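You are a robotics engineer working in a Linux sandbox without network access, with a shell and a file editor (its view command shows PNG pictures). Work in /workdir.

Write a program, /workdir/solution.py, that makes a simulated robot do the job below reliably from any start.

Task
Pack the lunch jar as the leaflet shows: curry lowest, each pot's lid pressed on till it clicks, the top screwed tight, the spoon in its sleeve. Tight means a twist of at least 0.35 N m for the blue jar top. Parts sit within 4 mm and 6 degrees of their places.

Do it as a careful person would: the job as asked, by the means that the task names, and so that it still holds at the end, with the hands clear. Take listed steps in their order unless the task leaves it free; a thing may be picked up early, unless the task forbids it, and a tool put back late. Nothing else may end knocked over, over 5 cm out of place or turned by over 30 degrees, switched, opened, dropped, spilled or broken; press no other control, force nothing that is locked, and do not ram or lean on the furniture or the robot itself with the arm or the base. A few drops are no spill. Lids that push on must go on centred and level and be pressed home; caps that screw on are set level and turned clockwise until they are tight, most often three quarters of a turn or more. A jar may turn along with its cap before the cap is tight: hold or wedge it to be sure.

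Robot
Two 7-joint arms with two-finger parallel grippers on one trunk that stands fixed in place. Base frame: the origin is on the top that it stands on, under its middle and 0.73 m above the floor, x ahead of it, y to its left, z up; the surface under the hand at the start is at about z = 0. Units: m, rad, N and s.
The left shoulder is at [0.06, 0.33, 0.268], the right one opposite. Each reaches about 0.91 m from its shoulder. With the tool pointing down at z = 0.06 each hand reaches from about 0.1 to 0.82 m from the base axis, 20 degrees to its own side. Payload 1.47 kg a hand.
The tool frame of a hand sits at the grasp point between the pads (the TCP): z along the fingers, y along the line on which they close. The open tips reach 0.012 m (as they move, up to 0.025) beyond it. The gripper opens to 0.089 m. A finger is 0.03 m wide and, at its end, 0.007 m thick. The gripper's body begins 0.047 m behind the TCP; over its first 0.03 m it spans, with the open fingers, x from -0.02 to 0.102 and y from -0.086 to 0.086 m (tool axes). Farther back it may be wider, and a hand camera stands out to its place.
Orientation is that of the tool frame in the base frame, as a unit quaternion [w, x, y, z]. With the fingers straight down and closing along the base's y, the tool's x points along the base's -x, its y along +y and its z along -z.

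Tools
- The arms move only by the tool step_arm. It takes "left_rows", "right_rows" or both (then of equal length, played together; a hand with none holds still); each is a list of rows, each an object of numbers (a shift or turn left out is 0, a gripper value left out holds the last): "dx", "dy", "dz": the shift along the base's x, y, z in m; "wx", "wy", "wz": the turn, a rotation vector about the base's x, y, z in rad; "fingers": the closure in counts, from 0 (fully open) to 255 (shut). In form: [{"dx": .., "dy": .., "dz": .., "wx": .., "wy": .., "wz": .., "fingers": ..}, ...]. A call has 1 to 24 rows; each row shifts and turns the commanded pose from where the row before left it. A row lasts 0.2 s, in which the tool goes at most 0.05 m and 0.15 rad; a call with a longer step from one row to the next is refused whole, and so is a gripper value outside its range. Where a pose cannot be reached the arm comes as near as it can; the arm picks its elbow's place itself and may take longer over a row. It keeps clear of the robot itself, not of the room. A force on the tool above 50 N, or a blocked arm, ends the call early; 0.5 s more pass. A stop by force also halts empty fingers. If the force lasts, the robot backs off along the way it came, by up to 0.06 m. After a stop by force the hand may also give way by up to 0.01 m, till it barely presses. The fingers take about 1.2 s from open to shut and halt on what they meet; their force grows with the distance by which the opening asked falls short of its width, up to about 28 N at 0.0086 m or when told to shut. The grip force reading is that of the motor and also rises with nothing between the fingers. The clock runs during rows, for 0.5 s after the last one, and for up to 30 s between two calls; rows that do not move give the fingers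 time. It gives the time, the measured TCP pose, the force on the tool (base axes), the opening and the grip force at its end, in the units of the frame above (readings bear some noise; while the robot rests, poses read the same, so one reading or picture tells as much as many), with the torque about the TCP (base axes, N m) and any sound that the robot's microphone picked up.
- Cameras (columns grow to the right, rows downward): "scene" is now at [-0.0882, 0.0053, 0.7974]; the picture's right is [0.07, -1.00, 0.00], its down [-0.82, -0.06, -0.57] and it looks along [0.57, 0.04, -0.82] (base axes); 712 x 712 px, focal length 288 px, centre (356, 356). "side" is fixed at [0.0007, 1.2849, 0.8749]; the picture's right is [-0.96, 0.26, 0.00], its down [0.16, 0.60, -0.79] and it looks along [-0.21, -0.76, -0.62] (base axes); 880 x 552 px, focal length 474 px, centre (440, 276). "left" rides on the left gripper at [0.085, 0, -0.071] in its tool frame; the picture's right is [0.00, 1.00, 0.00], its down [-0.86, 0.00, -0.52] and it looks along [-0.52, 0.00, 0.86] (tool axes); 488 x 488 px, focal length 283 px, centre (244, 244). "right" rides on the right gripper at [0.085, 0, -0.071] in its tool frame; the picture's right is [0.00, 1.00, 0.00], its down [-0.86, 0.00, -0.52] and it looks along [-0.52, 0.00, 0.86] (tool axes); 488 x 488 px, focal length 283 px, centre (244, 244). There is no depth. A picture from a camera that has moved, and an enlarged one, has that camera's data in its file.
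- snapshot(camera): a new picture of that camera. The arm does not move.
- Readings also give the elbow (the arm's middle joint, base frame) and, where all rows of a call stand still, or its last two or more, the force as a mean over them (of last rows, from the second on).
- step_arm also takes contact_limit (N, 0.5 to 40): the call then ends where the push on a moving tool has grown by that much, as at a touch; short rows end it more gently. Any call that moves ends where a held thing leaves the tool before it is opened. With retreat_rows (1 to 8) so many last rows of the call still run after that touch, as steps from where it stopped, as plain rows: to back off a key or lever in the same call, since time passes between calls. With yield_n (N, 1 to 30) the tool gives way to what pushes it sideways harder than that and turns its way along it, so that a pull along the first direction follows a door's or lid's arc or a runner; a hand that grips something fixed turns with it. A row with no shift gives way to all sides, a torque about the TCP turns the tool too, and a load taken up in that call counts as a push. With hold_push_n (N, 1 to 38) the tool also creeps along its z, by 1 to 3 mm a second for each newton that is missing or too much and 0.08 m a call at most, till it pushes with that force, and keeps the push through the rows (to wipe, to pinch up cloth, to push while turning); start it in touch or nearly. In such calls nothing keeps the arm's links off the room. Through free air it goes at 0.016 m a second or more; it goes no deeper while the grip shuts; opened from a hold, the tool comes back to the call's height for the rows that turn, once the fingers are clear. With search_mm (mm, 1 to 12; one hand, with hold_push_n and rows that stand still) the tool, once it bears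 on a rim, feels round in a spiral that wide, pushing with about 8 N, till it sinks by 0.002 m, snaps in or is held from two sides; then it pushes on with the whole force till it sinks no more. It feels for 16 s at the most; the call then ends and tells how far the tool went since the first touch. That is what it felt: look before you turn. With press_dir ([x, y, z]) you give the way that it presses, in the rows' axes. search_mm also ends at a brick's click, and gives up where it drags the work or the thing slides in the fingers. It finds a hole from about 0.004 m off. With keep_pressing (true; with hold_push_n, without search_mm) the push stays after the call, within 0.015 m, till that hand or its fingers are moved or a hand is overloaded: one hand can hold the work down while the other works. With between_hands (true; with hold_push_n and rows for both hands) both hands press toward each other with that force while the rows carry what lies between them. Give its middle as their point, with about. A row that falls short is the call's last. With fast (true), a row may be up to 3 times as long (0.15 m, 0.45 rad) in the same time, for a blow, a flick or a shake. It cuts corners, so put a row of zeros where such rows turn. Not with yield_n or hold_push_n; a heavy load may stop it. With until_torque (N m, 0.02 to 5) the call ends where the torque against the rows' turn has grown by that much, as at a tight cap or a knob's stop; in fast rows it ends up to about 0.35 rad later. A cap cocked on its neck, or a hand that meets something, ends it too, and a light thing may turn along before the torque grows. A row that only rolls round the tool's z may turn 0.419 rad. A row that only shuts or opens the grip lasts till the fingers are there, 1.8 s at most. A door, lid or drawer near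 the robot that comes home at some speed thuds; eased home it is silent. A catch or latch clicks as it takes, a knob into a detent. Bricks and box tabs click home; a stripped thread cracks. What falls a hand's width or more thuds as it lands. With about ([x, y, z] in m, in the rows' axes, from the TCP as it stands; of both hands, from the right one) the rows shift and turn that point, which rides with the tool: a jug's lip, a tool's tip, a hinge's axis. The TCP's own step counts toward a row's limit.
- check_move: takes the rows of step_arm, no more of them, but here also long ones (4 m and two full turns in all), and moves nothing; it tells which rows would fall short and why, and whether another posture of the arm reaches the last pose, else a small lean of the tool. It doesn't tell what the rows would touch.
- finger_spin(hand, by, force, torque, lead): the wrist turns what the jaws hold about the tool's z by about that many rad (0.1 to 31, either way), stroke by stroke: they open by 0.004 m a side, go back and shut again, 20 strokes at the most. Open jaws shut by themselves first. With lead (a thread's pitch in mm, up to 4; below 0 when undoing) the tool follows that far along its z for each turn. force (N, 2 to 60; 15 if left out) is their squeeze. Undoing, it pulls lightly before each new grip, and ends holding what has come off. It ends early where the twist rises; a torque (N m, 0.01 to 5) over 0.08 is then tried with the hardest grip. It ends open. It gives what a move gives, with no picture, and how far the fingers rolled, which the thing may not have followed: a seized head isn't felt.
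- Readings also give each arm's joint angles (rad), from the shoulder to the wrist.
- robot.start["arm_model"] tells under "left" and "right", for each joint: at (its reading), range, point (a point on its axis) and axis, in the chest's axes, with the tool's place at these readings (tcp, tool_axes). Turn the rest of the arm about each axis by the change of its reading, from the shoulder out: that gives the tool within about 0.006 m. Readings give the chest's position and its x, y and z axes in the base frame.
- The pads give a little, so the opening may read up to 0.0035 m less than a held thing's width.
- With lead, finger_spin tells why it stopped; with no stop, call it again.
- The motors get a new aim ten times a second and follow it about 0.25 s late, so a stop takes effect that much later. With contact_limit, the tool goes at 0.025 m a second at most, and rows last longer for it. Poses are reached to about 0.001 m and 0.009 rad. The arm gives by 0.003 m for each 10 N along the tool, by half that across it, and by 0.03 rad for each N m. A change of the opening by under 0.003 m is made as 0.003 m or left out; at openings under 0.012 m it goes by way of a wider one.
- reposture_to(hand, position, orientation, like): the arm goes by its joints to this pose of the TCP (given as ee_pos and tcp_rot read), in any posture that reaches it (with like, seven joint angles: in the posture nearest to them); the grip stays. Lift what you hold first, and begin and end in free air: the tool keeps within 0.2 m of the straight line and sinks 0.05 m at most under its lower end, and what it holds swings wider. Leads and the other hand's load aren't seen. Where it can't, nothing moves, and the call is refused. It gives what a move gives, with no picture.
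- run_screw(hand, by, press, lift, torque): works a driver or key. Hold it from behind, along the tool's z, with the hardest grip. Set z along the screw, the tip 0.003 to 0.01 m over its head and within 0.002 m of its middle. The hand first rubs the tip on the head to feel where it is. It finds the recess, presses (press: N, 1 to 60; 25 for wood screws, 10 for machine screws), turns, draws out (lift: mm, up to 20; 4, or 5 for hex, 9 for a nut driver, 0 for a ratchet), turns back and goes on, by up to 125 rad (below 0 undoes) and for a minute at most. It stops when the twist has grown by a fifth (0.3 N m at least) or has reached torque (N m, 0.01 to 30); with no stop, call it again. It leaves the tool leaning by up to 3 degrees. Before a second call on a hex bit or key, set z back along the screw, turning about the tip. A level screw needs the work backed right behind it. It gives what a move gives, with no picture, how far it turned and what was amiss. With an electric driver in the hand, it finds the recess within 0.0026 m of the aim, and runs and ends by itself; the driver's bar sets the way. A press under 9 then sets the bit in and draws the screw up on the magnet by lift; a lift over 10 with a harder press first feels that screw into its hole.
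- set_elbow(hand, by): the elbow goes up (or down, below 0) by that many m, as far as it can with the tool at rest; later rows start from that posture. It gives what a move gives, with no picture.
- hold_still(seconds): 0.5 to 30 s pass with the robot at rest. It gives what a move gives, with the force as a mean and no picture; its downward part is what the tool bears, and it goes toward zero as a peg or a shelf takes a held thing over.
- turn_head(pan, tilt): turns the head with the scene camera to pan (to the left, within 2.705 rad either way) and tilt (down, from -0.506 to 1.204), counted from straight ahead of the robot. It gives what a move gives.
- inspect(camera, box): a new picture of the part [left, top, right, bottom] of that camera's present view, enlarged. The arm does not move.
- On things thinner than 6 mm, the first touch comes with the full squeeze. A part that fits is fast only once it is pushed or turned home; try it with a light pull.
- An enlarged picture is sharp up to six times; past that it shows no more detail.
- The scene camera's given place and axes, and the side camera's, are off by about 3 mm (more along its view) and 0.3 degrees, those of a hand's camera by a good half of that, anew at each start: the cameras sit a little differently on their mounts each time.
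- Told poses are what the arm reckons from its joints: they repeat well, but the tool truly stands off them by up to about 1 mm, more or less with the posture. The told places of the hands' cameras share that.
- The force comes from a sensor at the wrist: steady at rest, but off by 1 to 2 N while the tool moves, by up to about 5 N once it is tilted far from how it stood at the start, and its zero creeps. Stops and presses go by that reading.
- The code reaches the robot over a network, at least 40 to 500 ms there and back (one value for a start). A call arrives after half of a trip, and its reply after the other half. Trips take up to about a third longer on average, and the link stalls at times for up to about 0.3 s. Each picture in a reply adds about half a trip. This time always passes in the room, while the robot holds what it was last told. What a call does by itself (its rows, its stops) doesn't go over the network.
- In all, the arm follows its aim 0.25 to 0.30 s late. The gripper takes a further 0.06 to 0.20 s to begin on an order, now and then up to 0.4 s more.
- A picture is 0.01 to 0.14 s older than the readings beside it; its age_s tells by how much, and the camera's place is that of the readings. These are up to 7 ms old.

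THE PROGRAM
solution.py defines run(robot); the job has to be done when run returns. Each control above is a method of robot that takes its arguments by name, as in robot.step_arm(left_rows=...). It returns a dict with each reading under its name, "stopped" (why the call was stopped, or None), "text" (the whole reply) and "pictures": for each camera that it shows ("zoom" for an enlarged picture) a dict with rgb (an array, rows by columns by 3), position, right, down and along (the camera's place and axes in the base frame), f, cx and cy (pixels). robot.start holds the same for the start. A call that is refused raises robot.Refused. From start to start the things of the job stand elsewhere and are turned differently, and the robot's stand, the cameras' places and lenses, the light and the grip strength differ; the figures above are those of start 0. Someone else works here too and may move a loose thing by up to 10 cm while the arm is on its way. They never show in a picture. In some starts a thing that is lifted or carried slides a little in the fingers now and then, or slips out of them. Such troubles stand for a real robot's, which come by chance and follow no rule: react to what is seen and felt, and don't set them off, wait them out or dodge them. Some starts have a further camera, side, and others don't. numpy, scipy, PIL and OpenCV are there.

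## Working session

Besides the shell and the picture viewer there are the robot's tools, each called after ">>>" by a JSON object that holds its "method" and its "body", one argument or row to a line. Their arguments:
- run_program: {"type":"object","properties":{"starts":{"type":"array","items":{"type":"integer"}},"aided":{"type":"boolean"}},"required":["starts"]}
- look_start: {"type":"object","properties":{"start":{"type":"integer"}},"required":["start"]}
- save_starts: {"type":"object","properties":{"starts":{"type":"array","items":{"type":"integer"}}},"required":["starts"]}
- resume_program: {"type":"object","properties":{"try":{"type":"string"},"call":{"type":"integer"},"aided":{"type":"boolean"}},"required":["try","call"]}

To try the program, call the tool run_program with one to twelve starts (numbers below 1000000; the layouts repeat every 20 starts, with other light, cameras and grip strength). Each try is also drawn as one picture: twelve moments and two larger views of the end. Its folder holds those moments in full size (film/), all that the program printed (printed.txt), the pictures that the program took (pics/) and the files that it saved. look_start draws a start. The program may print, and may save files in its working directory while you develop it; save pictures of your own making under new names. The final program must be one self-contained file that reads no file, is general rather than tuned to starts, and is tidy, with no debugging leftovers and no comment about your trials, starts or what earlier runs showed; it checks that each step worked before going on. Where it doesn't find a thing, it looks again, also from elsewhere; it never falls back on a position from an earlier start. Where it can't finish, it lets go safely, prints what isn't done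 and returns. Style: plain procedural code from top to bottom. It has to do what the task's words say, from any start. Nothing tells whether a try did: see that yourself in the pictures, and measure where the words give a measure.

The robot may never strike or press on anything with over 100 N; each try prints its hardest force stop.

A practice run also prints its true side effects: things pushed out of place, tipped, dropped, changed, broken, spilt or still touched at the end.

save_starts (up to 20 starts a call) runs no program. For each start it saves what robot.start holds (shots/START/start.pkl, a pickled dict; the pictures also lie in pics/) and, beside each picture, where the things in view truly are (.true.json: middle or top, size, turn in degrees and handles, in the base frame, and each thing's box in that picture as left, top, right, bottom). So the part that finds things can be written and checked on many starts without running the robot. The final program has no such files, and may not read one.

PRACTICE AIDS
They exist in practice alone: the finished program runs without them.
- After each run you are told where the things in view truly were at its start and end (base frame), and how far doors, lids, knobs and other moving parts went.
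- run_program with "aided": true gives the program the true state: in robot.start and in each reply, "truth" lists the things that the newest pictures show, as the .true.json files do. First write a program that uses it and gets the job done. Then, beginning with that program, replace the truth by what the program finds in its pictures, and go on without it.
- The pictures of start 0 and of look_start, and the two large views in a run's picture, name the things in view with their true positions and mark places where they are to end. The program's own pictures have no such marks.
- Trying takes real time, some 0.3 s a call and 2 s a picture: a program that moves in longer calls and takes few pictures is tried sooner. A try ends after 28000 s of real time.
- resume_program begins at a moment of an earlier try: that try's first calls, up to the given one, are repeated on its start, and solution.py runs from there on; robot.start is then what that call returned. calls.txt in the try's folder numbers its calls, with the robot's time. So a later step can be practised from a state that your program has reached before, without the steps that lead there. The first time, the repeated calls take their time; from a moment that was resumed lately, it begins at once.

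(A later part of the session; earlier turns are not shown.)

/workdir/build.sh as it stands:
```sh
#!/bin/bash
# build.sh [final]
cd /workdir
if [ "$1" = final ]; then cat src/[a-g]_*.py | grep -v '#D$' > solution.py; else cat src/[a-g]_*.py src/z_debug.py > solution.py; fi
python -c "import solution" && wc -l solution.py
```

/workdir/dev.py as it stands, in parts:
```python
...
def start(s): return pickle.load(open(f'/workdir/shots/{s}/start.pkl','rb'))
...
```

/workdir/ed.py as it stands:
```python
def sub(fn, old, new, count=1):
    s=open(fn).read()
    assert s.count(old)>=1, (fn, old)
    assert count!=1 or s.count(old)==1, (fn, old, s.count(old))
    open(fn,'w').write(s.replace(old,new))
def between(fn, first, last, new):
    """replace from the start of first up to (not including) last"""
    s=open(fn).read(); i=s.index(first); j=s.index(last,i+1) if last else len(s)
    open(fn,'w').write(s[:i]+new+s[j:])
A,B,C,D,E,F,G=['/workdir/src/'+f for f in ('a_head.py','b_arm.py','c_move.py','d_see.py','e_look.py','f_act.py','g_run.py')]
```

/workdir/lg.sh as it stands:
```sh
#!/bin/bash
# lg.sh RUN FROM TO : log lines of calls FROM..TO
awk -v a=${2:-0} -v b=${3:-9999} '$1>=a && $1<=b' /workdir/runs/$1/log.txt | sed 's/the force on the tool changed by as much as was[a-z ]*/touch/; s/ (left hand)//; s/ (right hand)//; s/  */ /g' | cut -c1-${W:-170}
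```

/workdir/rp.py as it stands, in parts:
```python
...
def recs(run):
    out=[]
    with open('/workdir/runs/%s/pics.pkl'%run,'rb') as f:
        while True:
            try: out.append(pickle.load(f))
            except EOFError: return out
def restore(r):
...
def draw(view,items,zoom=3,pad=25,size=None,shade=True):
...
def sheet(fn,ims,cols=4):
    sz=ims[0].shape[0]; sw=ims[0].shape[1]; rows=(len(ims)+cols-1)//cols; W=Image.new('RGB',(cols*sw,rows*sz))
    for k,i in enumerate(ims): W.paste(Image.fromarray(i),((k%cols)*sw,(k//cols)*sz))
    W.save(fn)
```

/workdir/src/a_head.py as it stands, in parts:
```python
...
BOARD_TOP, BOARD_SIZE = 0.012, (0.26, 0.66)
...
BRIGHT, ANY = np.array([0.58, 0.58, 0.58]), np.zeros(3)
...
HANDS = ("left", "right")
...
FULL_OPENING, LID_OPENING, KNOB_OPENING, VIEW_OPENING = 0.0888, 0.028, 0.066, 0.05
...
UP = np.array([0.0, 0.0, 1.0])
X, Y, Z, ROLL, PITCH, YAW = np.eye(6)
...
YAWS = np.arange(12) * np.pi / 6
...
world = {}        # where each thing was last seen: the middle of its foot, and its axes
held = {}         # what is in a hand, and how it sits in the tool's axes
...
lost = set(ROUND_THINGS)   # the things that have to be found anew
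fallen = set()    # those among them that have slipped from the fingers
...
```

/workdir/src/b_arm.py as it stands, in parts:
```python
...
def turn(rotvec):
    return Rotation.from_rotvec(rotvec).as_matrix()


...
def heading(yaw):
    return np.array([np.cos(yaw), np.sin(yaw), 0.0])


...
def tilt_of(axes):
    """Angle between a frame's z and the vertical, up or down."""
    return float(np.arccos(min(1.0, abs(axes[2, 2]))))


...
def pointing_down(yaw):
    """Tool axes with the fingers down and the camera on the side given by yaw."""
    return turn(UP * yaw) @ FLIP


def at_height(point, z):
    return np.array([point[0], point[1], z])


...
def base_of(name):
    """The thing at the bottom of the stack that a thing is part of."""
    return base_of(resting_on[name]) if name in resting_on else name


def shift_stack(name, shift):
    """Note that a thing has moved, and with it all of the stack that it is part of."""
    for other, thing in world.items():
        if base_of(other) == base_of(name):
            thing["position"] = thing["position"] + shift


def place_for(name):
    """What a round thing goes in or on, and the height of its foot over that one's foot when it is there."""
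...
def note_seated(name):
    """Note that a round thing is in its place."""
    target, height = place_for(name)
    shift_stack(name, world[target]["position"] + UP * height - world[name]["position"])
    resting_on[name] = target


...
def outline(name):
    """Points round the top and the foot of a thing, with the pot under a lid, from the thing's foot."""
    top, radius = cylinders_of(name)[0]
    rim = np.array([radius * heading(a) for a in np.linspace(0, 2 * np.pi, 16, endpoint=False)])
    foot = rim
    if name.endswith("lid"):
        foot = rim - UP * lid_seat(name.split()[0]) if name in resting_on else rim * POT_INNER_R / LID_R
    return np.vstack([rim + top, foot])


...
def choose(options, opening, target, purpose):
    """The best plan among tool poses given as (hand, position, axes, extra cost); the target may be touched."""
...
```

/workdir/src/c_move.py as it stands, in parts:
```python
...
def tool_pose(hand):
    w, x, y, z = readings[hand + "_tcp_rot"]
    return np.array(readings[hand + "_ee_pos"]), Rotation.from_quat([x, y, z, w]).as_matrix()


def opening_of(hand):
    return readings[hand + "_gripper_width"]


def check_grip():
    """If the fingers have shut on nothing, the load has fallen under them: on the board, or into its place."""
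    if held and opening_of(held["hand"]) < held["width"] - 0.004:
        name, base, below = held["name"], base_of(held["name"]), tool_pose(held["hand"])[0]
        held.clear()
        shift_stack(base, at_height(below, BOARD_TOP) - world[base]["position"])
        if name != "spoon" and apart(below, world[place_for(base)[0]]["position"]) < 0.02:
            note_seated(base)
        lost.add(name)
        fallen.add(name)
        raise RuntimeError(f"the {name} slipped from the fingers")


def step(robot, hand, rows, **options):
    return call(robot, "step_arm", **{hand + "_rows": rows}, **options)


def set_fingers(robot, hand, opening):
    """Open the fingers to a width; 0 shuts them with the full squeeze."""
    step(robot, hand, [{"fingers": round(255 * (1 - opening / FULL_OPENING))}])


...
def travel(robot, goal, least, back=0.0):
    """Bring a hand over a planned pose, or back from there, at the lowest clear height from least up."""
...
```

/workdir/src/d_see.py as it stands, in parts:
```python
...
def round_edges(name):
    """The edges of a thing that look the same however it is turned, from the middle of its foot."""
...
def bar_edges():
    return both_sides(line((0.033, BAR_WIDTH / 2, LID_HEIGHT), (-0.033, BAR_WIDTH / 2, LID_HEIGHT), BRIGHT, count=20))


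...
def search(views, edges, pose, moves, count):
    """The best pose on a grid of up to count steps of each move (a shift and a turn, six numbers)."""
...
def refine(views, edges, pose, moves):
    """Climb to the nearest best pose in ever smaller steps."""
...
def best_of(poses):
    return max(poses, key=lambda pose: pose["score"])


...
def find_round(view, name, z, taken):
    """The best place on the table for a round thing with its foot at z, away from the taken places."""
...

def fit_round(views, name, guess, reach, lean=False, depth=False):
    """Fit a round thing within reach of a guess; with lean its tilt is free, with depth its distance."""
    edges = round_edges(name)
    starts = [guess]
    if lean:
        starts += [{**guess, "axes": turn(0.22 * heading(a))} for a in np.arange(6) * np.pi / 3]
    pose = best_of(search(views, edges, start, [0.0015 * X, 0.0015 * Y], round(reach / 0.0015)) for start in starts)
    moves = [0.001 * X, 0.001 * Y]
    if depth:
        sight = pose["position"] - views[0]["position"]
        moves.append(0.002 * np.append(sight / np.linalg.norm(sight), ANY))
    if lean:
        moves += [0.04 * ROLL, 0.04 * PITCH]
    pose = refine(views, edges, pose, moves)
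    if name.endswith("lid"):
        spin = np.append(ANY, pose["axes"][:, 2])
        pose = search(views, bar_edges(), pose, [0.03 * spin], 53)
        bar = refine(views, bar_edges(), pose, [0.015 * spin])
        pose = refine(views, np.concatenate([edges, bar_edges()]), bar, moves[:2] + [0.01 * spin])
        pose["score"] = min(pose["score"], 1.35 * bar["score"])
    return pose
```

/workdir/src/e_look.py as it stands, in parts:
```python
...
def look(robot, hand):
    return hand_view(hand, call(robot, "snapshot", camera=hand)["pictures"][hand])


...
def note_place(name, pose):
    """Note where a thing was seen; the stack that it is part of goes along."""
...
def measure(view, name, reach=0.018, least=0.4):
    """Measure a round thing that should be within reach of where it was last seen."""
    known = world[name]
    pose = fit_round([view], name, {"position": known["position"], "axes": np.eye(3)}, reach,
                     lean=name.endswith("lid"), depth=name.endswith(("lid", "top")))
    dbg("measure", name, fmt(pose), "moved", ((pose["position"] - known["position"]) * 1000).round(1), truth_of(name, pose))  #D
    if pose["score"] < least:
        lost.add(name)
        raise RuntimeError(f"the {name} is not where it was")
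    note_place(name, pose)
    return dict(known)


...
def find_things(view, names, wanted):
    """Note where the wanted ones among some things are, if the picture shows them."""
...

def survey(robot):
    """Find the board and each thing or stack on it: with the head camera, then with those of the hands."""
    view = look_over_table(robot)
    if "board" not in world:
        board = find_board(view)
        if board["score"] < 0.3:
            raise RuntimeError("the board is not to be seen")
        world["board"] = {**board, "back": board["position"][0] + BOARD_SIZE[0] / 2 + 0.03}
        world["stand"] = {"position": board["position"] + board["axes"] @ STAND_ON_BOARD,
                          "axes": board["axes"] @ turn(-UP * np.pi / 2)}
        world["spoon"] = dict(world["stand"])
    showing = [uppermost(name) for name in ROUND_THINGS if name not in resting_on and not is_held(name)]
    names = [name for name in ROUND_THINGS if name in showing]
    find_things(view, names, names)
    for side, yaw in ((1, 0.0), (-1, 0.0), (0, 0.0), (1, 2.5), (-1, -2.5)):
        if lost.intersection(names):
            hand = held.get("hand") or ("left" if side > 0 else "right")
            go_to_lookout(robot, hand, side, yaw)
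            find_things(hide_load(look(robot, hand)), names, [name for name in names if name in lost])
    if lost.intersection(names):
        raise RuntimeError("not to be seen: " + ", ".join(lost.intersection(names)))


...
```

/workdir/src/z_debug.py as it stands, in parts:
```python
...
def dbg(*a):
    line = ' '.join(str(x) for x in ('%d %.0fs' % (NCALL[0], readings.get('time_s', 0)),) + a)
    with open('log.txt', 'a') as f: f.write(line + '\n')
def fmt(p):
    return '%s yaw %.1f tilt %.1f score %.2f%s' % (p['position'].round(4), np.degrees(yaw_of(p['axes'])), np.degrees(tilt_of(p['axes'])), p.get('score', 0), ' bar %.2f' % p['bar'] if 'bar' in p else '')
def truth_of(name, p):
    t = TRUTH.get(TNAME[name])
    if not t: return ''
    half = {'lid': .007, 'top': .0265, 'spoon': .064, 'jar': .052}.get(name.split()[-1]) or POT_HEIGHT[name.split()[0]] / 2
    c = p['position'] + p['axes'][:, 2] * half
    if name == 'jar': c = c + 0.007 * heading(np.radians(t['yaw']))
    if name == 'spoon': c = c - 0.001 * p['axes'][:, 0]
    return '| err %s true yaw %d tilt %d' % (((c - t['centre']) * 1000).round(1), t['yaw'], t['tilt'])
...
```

```bash
cd /workdir && cat > /tmp/e2.py <<'EOF'
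from ed import *
between(C, 'def check_grip():', 'def step(', '''def check_grip():
    """If the fingers have shut on nothing, the load has fallen, most likely on the board under them."""
    if held and opening_of(held["hand"]) < held["width"] - 0.004:
        name, base, below = held["name"], base_of(held["name"]), tool_pose(held["hand"])[0]
        held.clear()
        shift_stack(base, at_height(below, BOARD_TOP) - world[base]["position"])
        lost.add(name)
        fallen.add(name)
        raise RuntimeError(f"the {name} slipped from the fingers")


''')
sub(E, '''def survey(robot):''', '''def look_down_on(robot, place, purpose):
    """A hand camera's view of a place from high above."""
    spot = at_height(place, 0.26)
    options = [(hand, spot - 0.04 * heading(yaw), pointing_down(yaw), 0) for hand in HANDS for yaw in YAWS]
    goal = choose(options, VIEW_OPENING, None, purpose)
    travel(robot, goal, spot[2])
    set_fingers(robot, goal["hand"], VIEW_OPENING)
    return look(robot, goal["hand"])


def find_fallen(robot, name):
    """Measure at what height a fallen thing lies: it may be on another, and a pot may be in the jar."""
    view, base = look_down_on(robot, world[name]["position"], f"to look for the {name}"), base_of(name)
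    pose = best_of(find_round(view, name, z, []) for z in np.arange(0, 0.17, 0.012))
    pose = fit_round([view], name, {**pose, "axes": np.eye(3)}, 0.003, lean=True, depth=True)
    dbg("fallen", name, fmt(pose), truth_of(name, pose))  #D
    if pose["score"] > 0.45:
        shift_stack(name, pose["position"] - world[name]["position"])
        note_place(name, pose)
        lost.discard(name)
        home = world["jar"]["position"] + UP * place_for(base)[1]
        if base.endswith("pot") and np.linalg.norm(world[base]["position"] - home) < 0.012:
            note_seated(base)
    fallen.discard(name)


def survey(robot):''')
sub(E, '''    find_things(view, names, names)
''', '''    find_things(view, names, names)
    for name in fallen.intersection(names):
        find_fallen(robot, name)
''')
EOF
python /tmp/e2.py && cat > tail_slip.py <<'EOF'


import random
_call = call
SLIP = {}
def call(robot, control, **arguments):
    """test only: open the fingers on a carried thing at a chosen moment"""
    reply = _call(robot, control, **arguments)
    if not SLIP:
        random.seed(int(1e4 * sum(robot.start["left_joint angles"]) + 1e7 * robot.start["pictures"]["scene"]["rgb"].mean()))
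        SLIP["left"] = 3
        SLIP["at"] = None
    if held and held["name"] != "spoon":
        if "due" not in held:
            held["due"] = random.randint(2, 11) if random.random() < 0.45 else 999
        held["due"] -= 1
        if held["due"] <= 0 and SLIP["left"]:
            SLIP["left"] -= 1
            hand = held["hand"]
            dbg("LET FALL", held["name"], base_of(held["name"]), tool_pose(hand)[0])
            robot.step_arm(**{hand + "_rows": [{"fingers": round(255 * (1 - (held["width"] + 0.006) / FULL_OPENING))}, {}, {}, {"dz": 0.02}, {"dz": 0.01}]})
            _call(robot, "step_arm", **{hand + "_rows": [{"fingers": 255}]})
            held["due"] = 999
    return reply
EOF
./build.sh && grep -n "slipped" runs/039_start158/log.txt; ls runs | tail -12; sed -n 140,150p runs/039_start159/calls.txt | cut -c1-150
```

```text
1424 solution.py
79:145 292s TROUBLE the red lid slipped from the fingers
038_start148
038_start149
038_start150
038_start151
039_start152
039_start153
039_start154
039_start155
039_start156
039_start157
039_start158
039_start159
140 226.1 s hold_still
141 227.6 s step_arm
142 228.6 s step_arm
143 229.6 s hold_still
144 229.7 s snapshot
145 232.8 s step_arm
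146 235.1 s reposture_to
147 236.2 s step_arm
148 237.4 s step_arm
149 239.6 s reposture_to
150 240.7 s turn_head
```

```bash
cd /workdir && ./build.sh && cat tail_slip.py >> solution.py && python -c "import solution"
```

```text
1424 solution.py
```

>>> {"method": "run_program", "body": {
  "starts": [160,161,162,163,164,165,166,167],
  "aided": true
}}

```text
start 160: the program ran to its end; ended at 580 s after 342 calls; force stops 0; side effects: none; picture: runs/040_start160/film.png
truly, at the start (base frame, m): lunch jar middle [0.265, -0.007, 0.064], turned -90.0 degrees; yellow curry pot middle [0.235, 0.125, 0.032], turned -90.0 degrees; green rice pot middle [0.355, 0.134, 0.03], turned 89.0 degrees; red relish pot middle [0.235, -0.145, 0.025], turned -90.0 degrees; lunch spoon middle [0.365, -0.264, 0.076], turned -90.0 degrees; yellow pot lid middle [0.235, 0.25, 0.019], turned -90.0 degrees; green pot lid middle [0.371, 0.268, 0.019], turned 39.0 degrees; red pot lid middle [0.235, -0.268, 0.019], turned -90.0 degrees; blue jar top middle [0.379, -0.156, 0.039], turned 175.0 degrees; lunch jar leaflet middle [0.567, 0.284, 0.133], turned -92.0 degrees; hand mill leaflet middle [0.577, -0.22, 0.133], turned -90.0 degrees; beech board middle [0.3, 0.0, 0.021], turned -90.0 degrees
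truly, at the end (base frame, m): lunch jar middle [0.264, -0.006, 0.064], turned -90.0 degrees; yellow curry pot middle [0.263, 0.002, 0.04], turned -91.0 degrees; green rice pot middle [0.264, 0.001, 0.082], turned 178.0 degrees; red relish pot middle [0.264, 0.001, 0.117], turned -90.0 degrees; lunch spoon middle [0.264, -0.057, 0.088], turned -90.0 degrees; yellow pot lid middle [0.263, 0.002, 0.057], turned -91.0 degrees; green pot lid middle [0.264, 0.001, 0.097], turned 89.0 degrees; red pot lid middle [0.264, 0.001, 0.127], turned 89.0 degrees; blue jar top middle [0.264, 0.001, 0.131], turned -152.0 degrees
Trouble: the yellow lid slipped from the fingers
Trouble: the green lid slipped from the fingers
Trouble: the red lid slipped from the fingers
Trouble: reposture_to was refused: it found no way there; nothing moved

start 161: the program ran to its end; ended at 574 s after 342 calls; force stops 0; side effects: none; picture: runs/040_start161/film.png
truly, at the start (base frame, m): lunch jar middle [0.339, -0.062, 0.064], turned -165.0 degrees; yellow curry pot middle [0.235, 0.075, 0.032], turned -90.0 degrees; green rice pot middle [0.415, 0.067, 0.03], turned 93.0 degrees; red relish pot middle [0.235, -0.195, 0.025], turned -90.0 degrees; lunch spoon middle [0.365, -0.314, 0.076], turned -90.0 degrees; yellow pot lid middle [0.245, 0.252, 0.019], turned 59.0 degrees; green pot lid middle [0.414, 0.243, 0.019], turned -91.0 degrees; red pot lid middle [0.267, -0.351, 0.019], turned 6.0 degrees; blue jar top middle [0.391, -0.198, 0.039], turned -84.0 degrees; lunch jar leaflet middle [0.577, 0.17, 0.133], turned -90.0 degrees; hand mill leaflet middle [0.577, -0.27, 0.133], turned -90.0 degrees; beech board middle [0.3, -0.05, 0.021], turned -90.0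 degrees
truly, at the end (base frame, m): lunch jar middle [0.34, -0.06, 0.064], turned -163.0 degrees; yellow curry pot middle [0.348, -0.058, 0.04], turned -133.0 degrees; green rice pot middle [0.347, -0.058, 0.082], turned 49.0 degrees; red relish pot middle [0.347, -0.058, 0.117], turned 46.0 degrees; lunch spoon middle [0.29, -0.074, 0.088], turned -163.0 degrees; yellow pot lid middle [0.348, -0.058, 0.057], turned 17.0 degrees; green pot lid middle [0.347, -0.058, 0.097], turned -164.0 degrees; red pot lid middle [0.347, -0.058, 0.127], turned -164.0 degrees; blue jar top middle [0.346, -0.058, 0.131], turned -53.0 degrees
Trouble: the yellow lid slipped from the fingers
Trouble: the yellow lid slipped from the fingers
Trouble: the green lid slipped from the fingers

start 162: the program ran to its end; ended at 697 s after 415 calls; force stops 0; side effects: none; picture: runs/040_start162/film.png
truly, at the start (base frame, m): lunch jar middle [0.315, 0.043, 0.064], turned -90.0 degrees; yellow curry pot middle [0.285, 0.175, 0.032], turned -90.0 degrees; green rice pot middle [0.442, 0.078, 0.03], turned -24.0 degrees; red relish pot middle [0.285, -0.095, 0.025], turned -90.0 degrees; lunch spoon middle [0.415, -0.214, 0.076], turned -90.0 degrees; yellow pot lid middle [0.23, 0.286, 0.019], turned -170.0 degrees; green pot lid middle [0.457, 0.282, 0.019], turned 90.0 degrees; red pot lid middle [0.207, -0.223, 0.016], turned -79.0 degrees; blue jar top middle [0.439, -0.121, 0.039], turned -171.0 degrees; lunch jar leaflet middle [0.629, 0.314, 0.133], turned -90.0 degrees; beech board middle [0.35, 0.05, 0.021], turned -90.0 degrees; hand mill leaflet middle [0.627, -0.17, 0.133], turned -90.0 degrees
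truly, at the end (base frame, m): lunch jar middle [0.315, 0.045, 0.064], turned -92.0 degrees; yellow curry pot middle [0.315, 0.052, 0.04], turned -93.0 degrees; green rice pot middle [0.316, 0.051, 0.082], turned -149.0 degrees; red relish pot middle [0.314, 0.052, 0.117], turned -32.0 degrees; lunch spoon middle [0.304, -0.038, 0.015], turned -35.0 degrees; yellow pot lid middle [0.315, 0.052, 0.057], turned -92.0 degrees; green pot lid middle [0.316, 0.051, 0.097], turned -92.0 degrees; red pot lid middle [0.314, 0.052, 0.127], turned 88.0 degrees; blue jar top middle [0.315, 0.052, 0.131], turned -147.0 degrees
Trouble: the yellow lid slipped from the fingers
Trouble: the red lid slipped from the fingers
Trouble: the red lid slipped from the fingers
Trouble: reposture_to was refused: it found no way there; nothing moved
Trouble: the red lid slipped from the fingers
Trouble: the top slipped from the fingers
Trouble: the top slipped from the fingers
Trouble: the spoon slipped from the fingers
Trouble: the spoon is not in its stand
Trouble: the fingers did not close on the spoon
Not done: put the spoon in its sleeve

start 163: the program ran to its end; ended at 676 s after 344 calls; force stops 0; side effects: none; picture: runs/040_start163/film.png
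truly, at the start (base frame, m): lunch jar middle [0.313, 0.042, 0.064], turned -90.0 degrees; yellow curry pot middle [0.283, 0.174, 0.032], turned -90.0 degrees; green rice pot middle [0.448, 0.077, 0.03], turned -123.0 degrees; red relish pot middle [0.283, -0.096, 0.025], turned -90.0 degrees; lunch spoon middle [0.413, -0.215, 0.076], turned -90.0 degrees; yellow pot lid middle [0.266, 0.316, 0.019], turned -124.0 degrees; green pot lid middle [0.443, 0.361, 0.019], turned -137.0 degrees; red pot lid middle [0.236, -0.262, 0.019], turned -139.0 degrees; blue jar top middle [0.413, -0.096, 0.039], turned -90.0 degrees; beech board middle [0.348, 0.049, 0.021], turned -90.0 degrees; lunch jar leaflet middle [0.627, 0.27, 0.133], turned -90.0 degrees; hand mill leaflet middle [0.627, -0.17, 0.133], turned -90.0 degrees
truly, at the end (base frame, m): lunch jar middle [0.313, 0.042, 0.064], turned -89.0 degrees; yellow curry pot middle [0.313, 0.049, 0.04], turned -120.0 degrees; green rice pot middle [0.313, 0.048, 0.082], turned -63.0 degrees; red relish pot middle [0.312, 0.048, 0.117], turned -93.0 degrees; lunch spoon middle [0.313, -0.01, 0.088], turned -89.0 degrees; yellow pot lid middle [0.313, 0.049, 0.057], turned -90.0 degrees; green pot lid middle [0.313, 0.048, 0.097], turned -90.0 degrees; red pot lid middle [0.313, 0.048, 0.128], turned 90.0 degrees; blue jar top middle [0.313, 0.049, 0.131], turned -74.0 degrees
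Trouble: the yellow lid slipped from the fingers
Trouble: the green lid slipped from the fingers
Trouble: the top slipped from the fingers

start 164: the program ran to its end; ended at 680 s after 356 calls; force stops 0; side effects: none; picture: runs/040_start164/film.png
truly, at the start (base frame, m): lunch jar middle [0.265, 0.043, 0.064], turned -90.0 degrees; yellow curry pot middle [0.235, 0.175, 0.032], turned -90.0 degrees; green rice pot middle [0.398, 0.194, 0.03], turned -52.0 degrees; red relish pot middle [0.235, -0.095, 0.025], turned -90.0 degrees; lunch spoon middle [0.365, -0.214, 0.076], turned -90.0 degrees; yellow pot lid middle [0.228, 0.311, 0.019], turned 86.0 degrees; green pot lid middle [0.345, 0.334, 0.019], turned 12.0 degrees; red pot lid middle [0.24, -0.253, 0.019], turned -141.0 degrees; blue jar top middle [0.365, -0.095, 0.039], turned -90.0 degrees; lunch jar leaflet middle [0.577, 0.27, 0.133], turned -90.0 degrees; hand mill leaflet middle [0.577, -0.17, 0.133], turned -90.0 degrees; beech board middle [0.3, 0.05, 0.021], turned -90.0 degrees
truly, at the end (base frame, m): lunch jar middle [0.265, 0.045, 0.064], turned -92.0 degrees; yellow curry pot middle [0.265, 0.052, 0.04], turned -121.0 degrees; green rice pot middle [0.265, 0.052, 0.083], turned -114.0 degrees; red relish pot middle [0.266, 0.051, 0.118], turned -93.0 degrees; lunch spoon middle [0.263, -0.007, 0.088], turned -92.0 degrees; yellow pot lid middle [0.265, 0.052, 0.058], turned 88.0 degrees; green pot lid middle [0.265, 0.052, 0.098], turned -92.0 degrees; red pot lid middle [0.266, 0.051, 0.128], turned 88.0 degrees; blue jar top middle [0.265, 0.052, 0.131], turned -56.0 degrees
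Trouble: the yellow lid slipped from the fingers
Trouble: the yellow lid slipped from the fingers
Trouble: the yellow lid slipped from the fingers

start 165: the program ran to its end; ended at 257 s after 137 calls; force stops 0; side effects: none; picture: runs/040_start165/film.png
truly, at the start (base frame, m): lunch jar middle [0.315, -0.057, 0.064], turned -90.0 degrees; yellow curry pot middle [0.285, 0.075, 0.032], turned -90.0 degrees; green rice pot middle [0.448, -0.055, 0.03], turned -158.0 degrees; red relish pot middle [0.285, -0.195, 0.025], turned -90.0 degrees; lunch spoon middle [0.415, -0.314, 0.076], turned -90.0 degrees; yellow pot lid middle [0.319, 0.247, 0.019], turned -19.0 degrees; green pot lid middle [0.444, 0.274, 0.019], turned 91.0 degrees; red pot lid middle [0.306, -0.352, 0.019], turned -147.0 degrees; blue jar top middle [0.415, -0.195, 0.039], turned -90.0 degrees; beech board middle [0.35, -0.05, 0.021], turned -90.0 degrees; hand mill leaflet middle [0.627, -0.27, 0.133], turned -90.0 degrees; lunch jar leaflet middle [0.627, 0.214, 0.133], turned -92.0 degrees
truly, at the end (base frame, m): lunch jar middle [0.315, -0.057, 0.064], turned -90.0 degrees; yellow curry pot middle [0.315, -0.051, 0.04], turned -121.0 degrees; green rice pot middle [0.448, -0.055, 0.03], turned -158.0 degrees; red relish pot middle [0.285, -0.195, 0.025], turned -90.0 degrees; lunch spoon middle [0.415, -0.314, 0.076], turned -90.0 degrees; yellow pot lid middle [0.315, -0.05, 0.058], turned 89.0 degrees; green pot lid middle [0.444, 0.274, 0.019], turned 91.0 degrees; red pot lid middle [0.306, -0.352, 0.019], turned -147.0 degrees; blue jar top middle [0.415, -0.195, 0.039], turned -90.0 degrees
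Trouble: the yellow lid slipped from the fingers
Trouble: the yellow lid slipped from the fingers
Trouble: no hand has room to lift the yellow pot
Trouble: no hand has room to lift the yellow pot
Trouble: no hand has room to lift the yellow pot
Trouble: no hand has room to lift the yellow pot
Trouble: no hand has room to lift the yellow pot
Trouble: no hand has room to lift the yellow pot
Trouble: no hand has room to lift the yellow pot
Trouble: no hand has room to lift the yellow pot
Not done: stand the yellow pot in the jar
Not done: set the green lid on its pot
Not done: press the green lid home
Not done: stand the green pot in the jar
Not done: set the red lid on its pot
Not done: press the red lid home
Not done: stand the red pot in the jar
Not done: set the top on the jar
Not done: screw the top tight
Not done: put the spoon in its sleeve

start 166: the program ran to its end; ended at 365 s after 218 calls; force stops 0; side effects: none; picture: runs/040_start166/film.png
truly, at the start (base frame, m): lunch jar middle [0.312, -0.067, 0.064], turned -91.0 degrees; yellow curry pot middle [0.283, 0.065, 0.032], turned -91.0 degrees; green rice pot middle [0.445, 0.105, 0.03], turned -15.0 degrees; red relish pot middle [0.28, -0.205, 0.025], turned -91.0 degrees; lunch spoon middle [0.409, -0.325, 0.076], turned -91.0 degrees; yellow pot lid middle [0.247, 0.183, 0.019], turned -158.0 degrees; green pot lid middle [0.413, 0.23, 0.019], turned 87.0 degrees; red pot lid middle [0.326, -0.369, 0.019], turned -173.0 degrees; blue jar top middle [0.453, -0.122, 0.039], turned -87.0 degrees; hand mill leaflet middle [0.627, -0.27, 0.133], turned -90.0 degrees; beech board middle [0.347, -0.06, 0.021], turned -91.0 degrees; lunch jar leaflet middle [0.627, 0.215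, 0.133], turned -90.0 degrees
truly, at the end (base frame, m): lunch jar middle [0.312, -0.067, 0.064], turned -91.0 degrees; yellow curry pot middle [0.312, -0.059, 0.04], turned -92.0 degrees; green rice pot middle [0.312, -0.059, 0.082], turned 13.0 degrees; red relish pot middle [0.28, -0.205, 0.025], turned -91.0 degrees; lunch spoon middle [0.409, -0.325, 0.076], turned -91.0 degrees; yellow pot lid middle [0.312, -0.059, 0.057], turned -91.0 degrees; green pot lid middle [0.312, -0.059, 0.097], turned 88.0 degrees; red pot lid middle [0.284, -0.197, 0.044], turned -139.0 degrees; blue jar top middle [0.453, -0.122, 0.039], turned -87.0 degrees
Trouble: the green lid slipped from the fingers
Trouble: the green lid slipped from the fingers
Trouble: the red lid slipped from the fingers
Trouble: the red lid keeps changing
Trouble: no hand has room to lift the red lid
Trouble: no hand has room to lift the red lid
Trouble: no hand has room to lift the red lid
Trouble: no hand has room to lift the red lid
Trouble: no hand has room to lift the red lid
Trouble: no hand has room to lift the red lid
Not done: set the red lid on its pot
Not done: press the red lid home
Not done: stand the red pot in the jar
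Not done: set the top on the jar
Not done: screw the top tight
Not done: put the spoon in its sleeve

start 167: the program ran to its end; ended at 580 s after 344 calls; force stops 0; side effects: none; picture: runs/040_start167/film.png
truly, at the start (base frame, m): lunch jar middle [0.315, -0.057, 0.064], turned -90.0 degrees; yellow curry pot middle [0.285, 0.075, 0.032], turned -90.0 degrees; green rice pot middle [0.441, 0.071, 0.03], turned -90.0 degrees; red relish pot middle [0.285, -0.195, 0.025], turned -90.0 degrees; lunch spoon middle [0.415, -0.314, 0.076], turned -90.0 degrees; yellow pot lid middle [0.278, 0.263, 0.019], turned -35.0 degrees; green pot lid middle [0.436, 0.261, 0.019], turned -164.0 degrees; red pot lid middle [0.294, -0.365, 0.019], turned 39.0 degrees; blue jar top middle [0.439, -0.216, 0.039], turned 70.0 degrees; lunch jar leaflet middle [0.606, 0.205, 0.133], turned -89.0 degrees; hand mill leaflet middle [0.627, -0.27, 0.133], turned -90.0 degrees; beech board middle [0.35, -0.05, 0.021], turned -90.0 degrees
truly, at the end (base frame, m): lunch jar middle [0.316, -0.056, 0.064], turned -91.0 degrees; green rice pot middle [0.317, -0.049, 0.082], turned -180.0 degrees; red relish pot middle [0.317, -0.049, 0.117], turned -120.0 degrees; lunch spoon middle [0.314, -0.109, 0.088], turned -91.0 degrees; yellow pot lid middle [0.315, -0.049, 0.057], turned 89.0 degrees; green pot lid middle [0.317, -0.049, 0.097], turned 89.0 degrees; red pot lid middle [0.317, -0.049, 0.127], turned 89.0 degrees; blue jar top middle [0.316, -0.049, 0.131], turned 106.0 degrees
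Trouble: the yellow lid slipped from the fingers
Trouble: the green lid slipped from the fingers
Trouble: the red lid is not where it was
Trouble: the red lid slipped from the fingers
```

```bash
cd /workdir && grep -h -E "LET FALL|fallen|slipped" runs/040_*/log.txt | cut -c1-175; echo; W=190 ./lg.sh 040_start165 85 118 | grep -v "found"; echo;  W=190 ./lg.sh 040_start166 170 200 | grep -v "found [^r]"
```

```text
74 122s LET FALL yellow lid yellow pot [0.2644 0.0008 0.0906]
75 126s TROUBLE the yellow lid slipped from the fingers
84 138s fallen yellow lid [ 0.2653 -0.0001  0.0472] yaw -92.0 tilt 10.2 score 0.70 | err [ 0.2 -0.6 -2.9] true yaw -90 tilt 0
127 212s LET FALL green lid green pot [0.3535 0.1351 0.098 ]
128 215s TROUBLE the green lid slipped from the fingers
137 227s fallen green lid [0.3536 0.1349 0.0392] yaw -1.5 tilt 2.1 score 1.27 | err [-1.6  0.   1.2] true yaw -2 tilt 0
172 290s LET FALL red lid red lid [ 0.2344 -0.2671  0.0708]
173 294s TROUBLE the red lid slipped from the fingers
182 307s fallen red lid [ 0.236  -0.2706  0.013 ] yaw -90.7 tilt 19.8 score 1.02 | err [ 0.4 -0.8  0.6] true yaw -90 tilt 0
64 101s LET FALL yellow lid yellow pot [0.2357 0.078  0.1032]
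65 104s TROUBLE the yellow lid slipped from the fingers
74 118s fallen yellow lid [0.2364 0.0772 0.043 ] yaw 59.3 tilt 5.9 score 1.15 | err [-0.2 -0.4  0.9] true yaw 60 tilt 0
87 145s LET FALL yellow lid yellow pot [0.2343 0.0792 0.2224]
88 148s TROUBLE the yellow lid slipped from the fingers
96 159s fallen yellow lid [0.2434 0.0761 0.0404] yaw 53.4 tilt 10.4 score 1.08 | err [ 0.3 -0.6 -1.7] true yaw 54 tilt 0
133 231s LET FALL green lid green lid [0.4139 0.2424 0.072 ]
134 234s TROUBLE the green lid slipped from the fingers
143 246s fallen green lid [0.4123 0.2413 0.0113] yaw 88.2 tilt 11.8 score 0.96 | err [-0.5 -0.9 -0.8] true yaw -92 tilt 0
78 134s LET FALL yellow lid yellow pot [0.3153 0.0507 0.0955]
79 137s TROUBLE the yellow lid slipped from the fingers
88 149s fallen yellow lid [0.3182 0.0503 0.049 ] yaw -90.5 tilt 15.0 score 0.81 | err [ 1.5  0.9 -1.3] true yaw -90 tilt 0
154 281s TROUBLE the red lid slipped from the fingers
163 291s fallen red lid [ 0.2088 -0.2197  0.0081] yaw -79.2 tilt 16.0 score 1.16 | err [ 0.   0.1 -1.1] true yaw -79 tilt 14
176 316s LET FALL red lid red lid [ 0.1993 -0.2137  0.115 ]
177 319s TROUBLE the red lid slipped from the fingers
186 330s fallen red lid [ 0.2126 -0.2165  0.0117] yaw -84.6 tilt 18.7 score 1.16 | err [0.4 0.9 1.3] true yaw -85 tilt 14
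233 405s TROUBLE the red lid slipped from the fingers
242 415s fallen red lid [ 0.2872 -0.0985  0.0253] yaw 29.6 tilt 8.9 score 1.19 | err [ 0.2 -0.  -2.8] true yaw 29 tilt 0
276 468s TROUBLE the top slipped from the fingers
285 480s fallen top [ 0.4399 -0.1196  0.0133] yaw 0.0 tilt 0.5 score 1.16 | err [-0.1  0.6  0.8] true yaw -171 tilt 0
296 500s TROUBLE the top slipped from the fingers
305 510s fallen top [ 0.4386 -0.1185  0.0137] yaw -0.0 tilt 0.3 score 1.17 | err [0.7 0.6 1.2] true yaw -179 tilt 0
378 649s TROUBLE the spoon slipped from the fingers
36 68s LET FALL yellow lid yellow lid [0.2823 0.1735 0.1708]
37 72s TROUBLE the yellow lid slipped from the fingers
45 87s fallen yellow lid [0.2827 0.1744 0.0449] yaw -87.5 tilt 4.5 score 1.09 | err [-0.8  0.5  1.8] true yaw -88 tilt 0
141 264s LET FALL green lid green pot [0.4482 0.0761 0.0983]
142 268s TROUBLE the green lid slipped from the fingers
151 281s fallen green lid [0.4471 0.0759 0.0363] yaw 29.8 tilt 9.3 score 1.11 | err [-0.9 -0.6 -1.8] true yaw -150 tilt 0
244 474s TROUBLE the top slipped from the fingers
253 486s fallen top [ 0.4119 -0.0952  0.0155] yaw 0.0 tilt 0.0 score 1.13 | err [-0.1  0.8  3. ] true yaw -82 tilt 0
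38 72s LET FALL yellow lid yellow lid [0.234  0.1748 0.1709]
39 76s TROUBLE the yellow lid slipped from the fingers
47 88s fallen yellow lid [0.2347 0.1778 0.0453] yaw 91.0 tilt 3.0 score 1.09 | err [-0.6  2.9  2.2] true yaw 90 tilt 0
66 134s LET FALL yellow lid yellow lid [0.2349 0.1756 0.0731]
67 137s TROUBLE the yellow lid slipped from the fingers
76 152s fallen yellow lid [0.2349 0.1781 0.0449] yaw -60.4 tilt 1.4 score 1.11 | err [-0.2  3.   1.9] true yaw 119 tilt 0
89 182s LET FALL yellow lid yellow lid [0.2343 0.1245 0.1713]
90 186s TROUBLE the yellow lid slipped from the fingers
98 198s fallen yellow lid [0.2422 0.1545 0.0543] yaw -81.3 tilt 3.5 score 1.09 | err [-0.2  2.6  2.3] true yaw 98 tilt 0
42 76s LET FALL yellow lid yellow lid [0.2836 0.0746 0.0795]
43 79s TROUBLE the yellow lid slipped from the fingers
52 94s fallen yellow lid [0.2823 0.0741 0.0457] yaw 90.0 tilt 6.9 score 1.09 | err [-1.  -0.4 -0.3] true yaw 90 tilt 6
103 200s LET FALL yellow lid yellow pot [ 0.314  -0.0508  0.0964]
104 203s TROUBLE the yellow lid slipped from the fingers
113 216s fallen yellow lid [0.4456 0.2795 0.0072] yaw -89.4 tilt 0.7 score 0.89 | err [130.5 329.4 -43.8] true yaw 89 tilt 0
119 195s LET FALL green lid green pot [0.4466 0.1053 0.0982]
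120 199s TROUBLE the green lid slipped from the fingers
129 212s fallen green lid [0.4453 0.1048 0.037 ] yaw 60.5 tilt 8.3 score 1.13 | err [ 0.1  0.4 -1.1] true yaw 60 tilt 0
150 250s LET FALL green lid green pot [ 0.3109 -0.0598  0.1851]
151 254s TROUBLE the green lid slipped from the fingers
159 266s fallen green lid [ 0.3122 -0.0607  0.0869] yaw -91.7 tilt 10.7 score 0.89 | err [ 0.1 -0.4 -3.2] true yaw 88 tilt 0
172 295s LET FALL red lid red lid [ 0.3039 -0.1588  0.1878]
173 298s TROUBLE the red lid slipped from the fingers
181 310s fallen red lid [ 0.2821 -0.1958  0.0333] yaw 44.8 tilt 9.6 score 1.01 | err [-0.8  1.  -3.8] true yaw -139 tilt 19
71 116s LET FALL yellow lid yellow pot [ 0.3139 -0.0512  0.0952]
72 119s TROUBLE the yellow lid slipped from the fingers
81 130s fallen yellow lid [ 0.3168 -0.0497  0.0466] yaw -90.2 tilt 10.8 score 0.75 | err [ 1.5  0.1 -3.5] true yaw 90 tilt 0
93 155s LET FALL green lid green lid [0.4361 0.2611 0.0721]
94 158s TROUBLE the green lid slipped from the fingers
103 170s fallen green lid [0.4378 0.2588 0.013 ] yaw 15.9 tilt 6.5 score 1.09 | err [ 1.1 -1.7  0.9] true yaw -164 tilt 0
190 327s LET FALL red lid red lid [ 0.287  -0.1959  0.061 ]
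191 330s TROUBLE the red lid slipped from the fingers
200 343s fallen red lid [ 0.2849 -0.1948  0.0276] yaw -29.2 tilt 5.9 score 1.11 | err [ 0.6  0.  -1.4] true yaw 151 tilt 0

88 173s measure yellow lid [0.2858 0.0718 0.0426] yaw -60.0 tilt 0.4 score 1.11 moved [ 1.2 -1.4 -0.5] | err [-0.2 0.8 -0.4] true yaw 120 tilt 0
91 177s measure yellow lid [0.2855 0.0722 0.0439] yaw -59.9 tilt 0.5 score 1.06 moved [-0.3 0.4 1.3] | err [-0.5 1.2 0.9] true yaw 120 tilt 0
95 184s weight 3.26
96 184s load yellow lid 0.84 [ 0.6 0.2 31.9] tilt [ 0.3 -0.1] w 0.0139 | err [-0. 0.4 -0.1] true yaw 120 tilt 0
96 184s plan to place the yellow lid left 0.4 [ 0.98 0.19 0. 2.27 -0. 0.69 2.55] tilt 0
99 189s load yellow lid 0.91 [ 1. -0. 31.7] tilt [-0. 0.] w 0.0139 | err [-0.9 0.2 0.3] true yaw 89 tilt 0
99 189s measure jar [ 0.3135 -0.0498 0.012 ] yaw 0.0 tilt 0.0 score 0.89 moved [-1.5 -0.1 0. ] | err [-1.5 0.2 0. ] true yaw -90 tilt 0
102 193s load yellow lid 0.91 [ 1. 0.2 31.6] tilt [ 0.1 -0.3] w 0.0139 | err [-0.5 -0.1 0.5] true yaw 90 tilt 1
102 193s measure jar [ 0.3141 -0.0495 0.012 ] yaw 0.0 tilt 0.0 score 0.82 moved [0.6 0.3 0. ] | err [-0.9 0.5 0. ] true yaw -90 tilt 0
103 200s LET FALL yellow lid yellow pot [ 0.314 -0.0508 0.0964]
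104 203s TROUBLE the yellow lid slipped from the fingers
110 210s plan to look for the yellow lid right 0.4 [ 0.93 -0.28 0. 2.24 -0. 1.18 1.98] tilt 0
113 216s fallen yellow lid [0.4456 0.2795 0.0072] yaw -89.4 tilt 0.7 score 0.89 | err [130.5 329.4 -43.8] true yaw 89 tilt 0
113 216s TROUBLE no hand has room to lift the yellow pot
117 231s TROUBLE no hand has room to lift the yellow pot

170 290s load red lid 0.87 [ 0.8 0.6 29.9] tilt [ 0.3 -0.3] w 0.014 | err [-0.2 -0. 0.1] true yaw -173 tilt 0
170 290s plan to place the red lid right 1.2 [ 0.37 -0.4 0.2 3. 0.14 0.55 2.54] tilt 0
172 295s LET FALL red lid red lid [ 0.3039 -0.1588 0.1878]
173 298s TROUBLE the red lid slipped from the fingers
178 304s found red lid [ 0.296 -0.2002 0.012 ] yaw 41.1 tilt 18.6 score 0.95 | err [ 10.8 -5.1 -25.4] true yaw -139 tilt 19
178 304s found red pot [ 0.2464 -0.1703 0.012 ] yaw 0.0 tilt 0.0 score 0.14 | err [-33.6 34.7 0. ] true yaw -91 tilt 0
178 304s plan to look for the red lid right 0.4 [ 0.37 -0.66 0.2 2.52 0.13 1.28 2.07] tilt 0
181 310s fallen red lid [ 0.2821 -0.1958 0.0333] yaw 44.8 tilt 9.6 score 1.01 | err [-0.8 1. -3.8] true yaw -139 tilt 19
181 310s plan to lift the red lid right 1.5 [ 0.48 -0.27 0. 2.84 0.15 0.71 2.72] tilt 10
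184 317s measure red lid [ 0.2854 -0.1941 0.0374] yaw 40.6 tilt 22.2 score 0.94 moved [3.3 1.7 4.1] | err [ 0.2 0.6 -0.1] true yaw -139 tilt 19
184 317s plan to lift the red lid left 2.1 [ 1.14 0.78 0.2 1.38 -0.41 1.31 2.21] tilt 22
189 326s measure red lid [ 0.2808 -0.1991 0.0396] yaw 42.4 tilt 6.7 score 0.80 moved [-4.7 -5. 2.1] | err [-2.5 -2.4 2.5] true yaw -139 tilt 19
189 326s plan to lift the red lid right 3.7 [ 0.3 -0.37 0.2 2.91 0.26 0.68 -0.47] tilt 7
194 336s measure red lid [ 0.2845 -0.1975 0.0431] yaw 42.5 tilt 11.5 score 0.49 moved [3.8 1.6 3.5] | err [-0.3 -1.6 6. ] true yaw -139 tilt 19
194 336s TROUBLE the red lid keeps changing
200 343s found red lid [ 0.296 -0.2002 0.012 ] yaw 41.1 tilt 18.6 score 0.95 | err [ 10.8 -5.1 -25.4] true yaw -139 tilt 19
200 343s found red pot [ 0.2464 -0.1703 0.012 ] yaw 0.0 tilt 0.0 score 0.14 | err [-33.6 34.7 0. ] true yaw -91 tilt 0
200 343s TROUBLE no hand has room to lift the red lid
```

```bash
cd /workdir && cat > t27.py <<'EOF'
import rp; rp.dbg=lambda *a:None
from rp import *
R=recs('040_start166'); ims=[]; V=[]
for r in R:
    if r['n'] in (181,184,189,194):
        v=restore(r); V.append(v)
        g={'position':np.array([.2852,-.1947,.0375]),'axes':np.eye(3)}
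        p=fit_round([v],'red lid',g,0.018,lean=True,depth=True); print(r['n'],fmt(p),truth_of('red lid',p))
        ims.append(draw(v,[(np.concatenate([round_edges('red lid'),bar_edges()]),p)],size=400))
for k in (2,3,4):
    p=fit_round(V[:k][::-1],'red lid',g,0.018,lean=True,depth=True); print(k,fmt(p),truth_of('red lid',p))
sheet('tmp1.png',ims)
EOF
python t27.py
```

```text
181 [ 0.282  -0.1959  0.0338] yaw 44.8 tilt 10.4 score 1.01 | err [-0.7  1.  -3.3] true yaw -139 tilt 19
184 [ 0.2866 -0.1955  0.0375] yaw 40.1 tilt 21.2 score 0.91 | err [0.5 0.1 0. ] true yaw -139 tilt 19
189 [ 0.2808 -0.1991  0.0396] yaw 42.4 tilt 6.4 score 0.80 | err [-2.5 -2.4  2.6] true yaw -139 tilt 19
194 [ 0.2847 -0.1974  0.0433] yaw 42.8 tilt 11.6 score 0.48 | err [-0.1 -1.6  6.1] true yaw -139 tilt 19
2 [ 0.2858 -0.1955  0.0375] yaw 40.9 tilt 16.6 score 0.98 | err [0.3 0.2 0.2] true yaw -139 tilt 19
3 [ 0.285  -0.1945  0.0373] yaw 40.9 tilt 19.6 score 1.00 | err [-0.   0.4 -0.1] true yaw -139 tilt 19
4 [ 0.285  -0.1944  0.0371] yaw 41.2 tilt 19.6 score 1.01 | err [ 0.   0.4 -0.3] true yaw -139 tilt 19
```

View /workdir/tmp1.png

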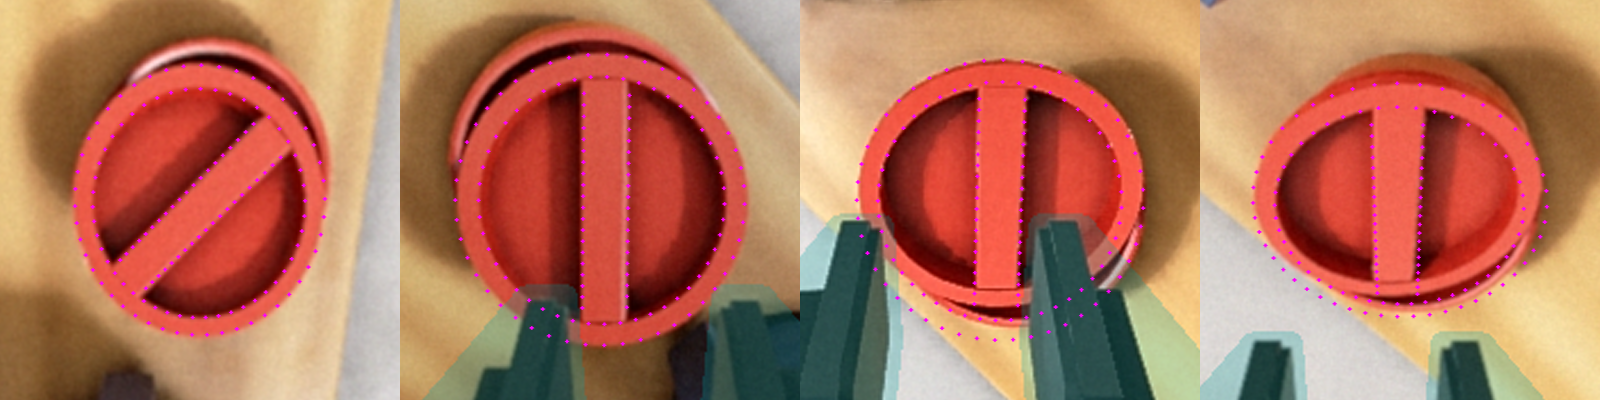

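```bash
cd /workdir && cat > /tmp/e3.py <<'EOF'
from ed import *
between(D, 'def fit_round(', '    if name.endswith("lid"):\n        spin', '''def fit_round(views, name, guess, reach, lean=False, depth=False):
    """Fit a round thing within reach of a guess; with lean its tilt is free, with depth its distance."""
    edges, starts, moves = round_edges(name), [guess], [0.001 * X, 0.001 * Y]
    if depth:
        sight = guess["position"] - views[0]["position"]
        moves.append(0.002 * np.append(sight / np.linalg.norm(sight), ANY))
    if lean:
        moves += [0.04 * ROLL, 0.04 * PITCH]
        starts += [{**guess, "axes": turn(0.25 * heading(a))} for a in YAWS[::2]]
    starts = [search(views, edges, start, [0.0015 * X, 0.0015 * Y], round(reach / 0.0015)) for start in starts]
    pose = best_of(refine(views, edges, start, moves) for start in starts)
''')
sub(E, '''    pose = fit_round([view], name, {"position": known["position"], "axes": np.eye(3)}, reach,
                     lean=name.endswith("lid"), depth=name.endswith(("lid", "top")))
''', '''    guess = known if name.endswith("lid") else {**known, "axes": np.eye(3)}
    pose = fit_round([view], name, guess, reach, lean=name.endswith("lid"), depth=name.endswith(("lid", "top")))
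''')
EOF
cp -r src /tmp/src_before && python /tmp/e3.py && cat > t28.py <<'EOF'
import rp,re,sys; rp.dbg=lambda *a:None
from rp import *
import glob
out=[]
for run in sorted(glob.glob('runs/040_*'))+sorted(glob.glob('runs/038_*'))[:4]:
    run=run[5:]; L={}
    for l in open(f'runs/{run}/log.txt'):
        m=re.match(r'(\d+) \S+ measure (\w+ lid) .* tilt (\S+) score (\S+) moved.*err \[(.*)\] true yaw \S+ tilt (\d+)',l)
        if m: L[int(m[1])]=(m[2],float(m[3]),float(m[4]),np.array(m[5].split(),float),int(m[6]))
    for r in recs(run):
        if r['n'] in L and not r['held']:
            v=restore(r); name,t0,s0,e0,tt=L[r['n']]
            t=time.process_time()
            p=fit_round([v],name,world[name],0.018,lean=True,depth=True); t=time.process_time()-t
            e=np.array(re.search(r'\[(.*)\]',truth_of(name,p))[1].split(),float); t1=np.degrees(tilt_of(p['axes']))
            out.append((abs(t0-tt),abs(t1-tt),np.linalg.norm(e0),np.linalg.norm(e),t))
            if max(out[-1][:2])>3 or max(out[-1][2:4])>3.5: print(run,r['n'],name,'true',tt,'old',t0,s0,e0,'new %.1f %.2f'%(t1,p['score']),e)
o=np.array(out); print(len(o),np.median(o,0),np.percentile(o,95,axis=0))
EOF
python t28.py
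```

```text
040_start166 184 red lid true 19 old 22.2 0.94 [ 0.2  0.6 -0.1] new 22.2 0.88 [-0.   0.7  0.2]
040_start166 189 red lid true 19 old 6.7 0.8 [-2.5 -2.4  2.5] new 19.3 0.94 [-0.   0.2 -0.1]
040_start166 194 red lid true 19 old 11.5 0.49 [-0.3 -1.6  6. ] new 18.9 0.94 [-0.4  0.  -1.1]
040_start167 165 red lid true 0 old 20.1 0.11 [-31.4 -38.   -1. ] new 12.2 0.13 [-16.3 -34.1  -9.7]
038_start140 83 green lid true 0 old 24.6 0.16 [61.1 22.8 -5.3] new 14.3 0.13 [75.4 43.3  1.2]
038_start142 31 yellow lid true 0 old 4.3 0.08 [-83.5   1.7  -0.2] new 12.9 0.09 [-84.6   4.6   3.4]
249 [0.7    0.6682 0.9487 0.9381 0.6692] [1.5    1.4695 1.9919 1.821  0.7349]
```

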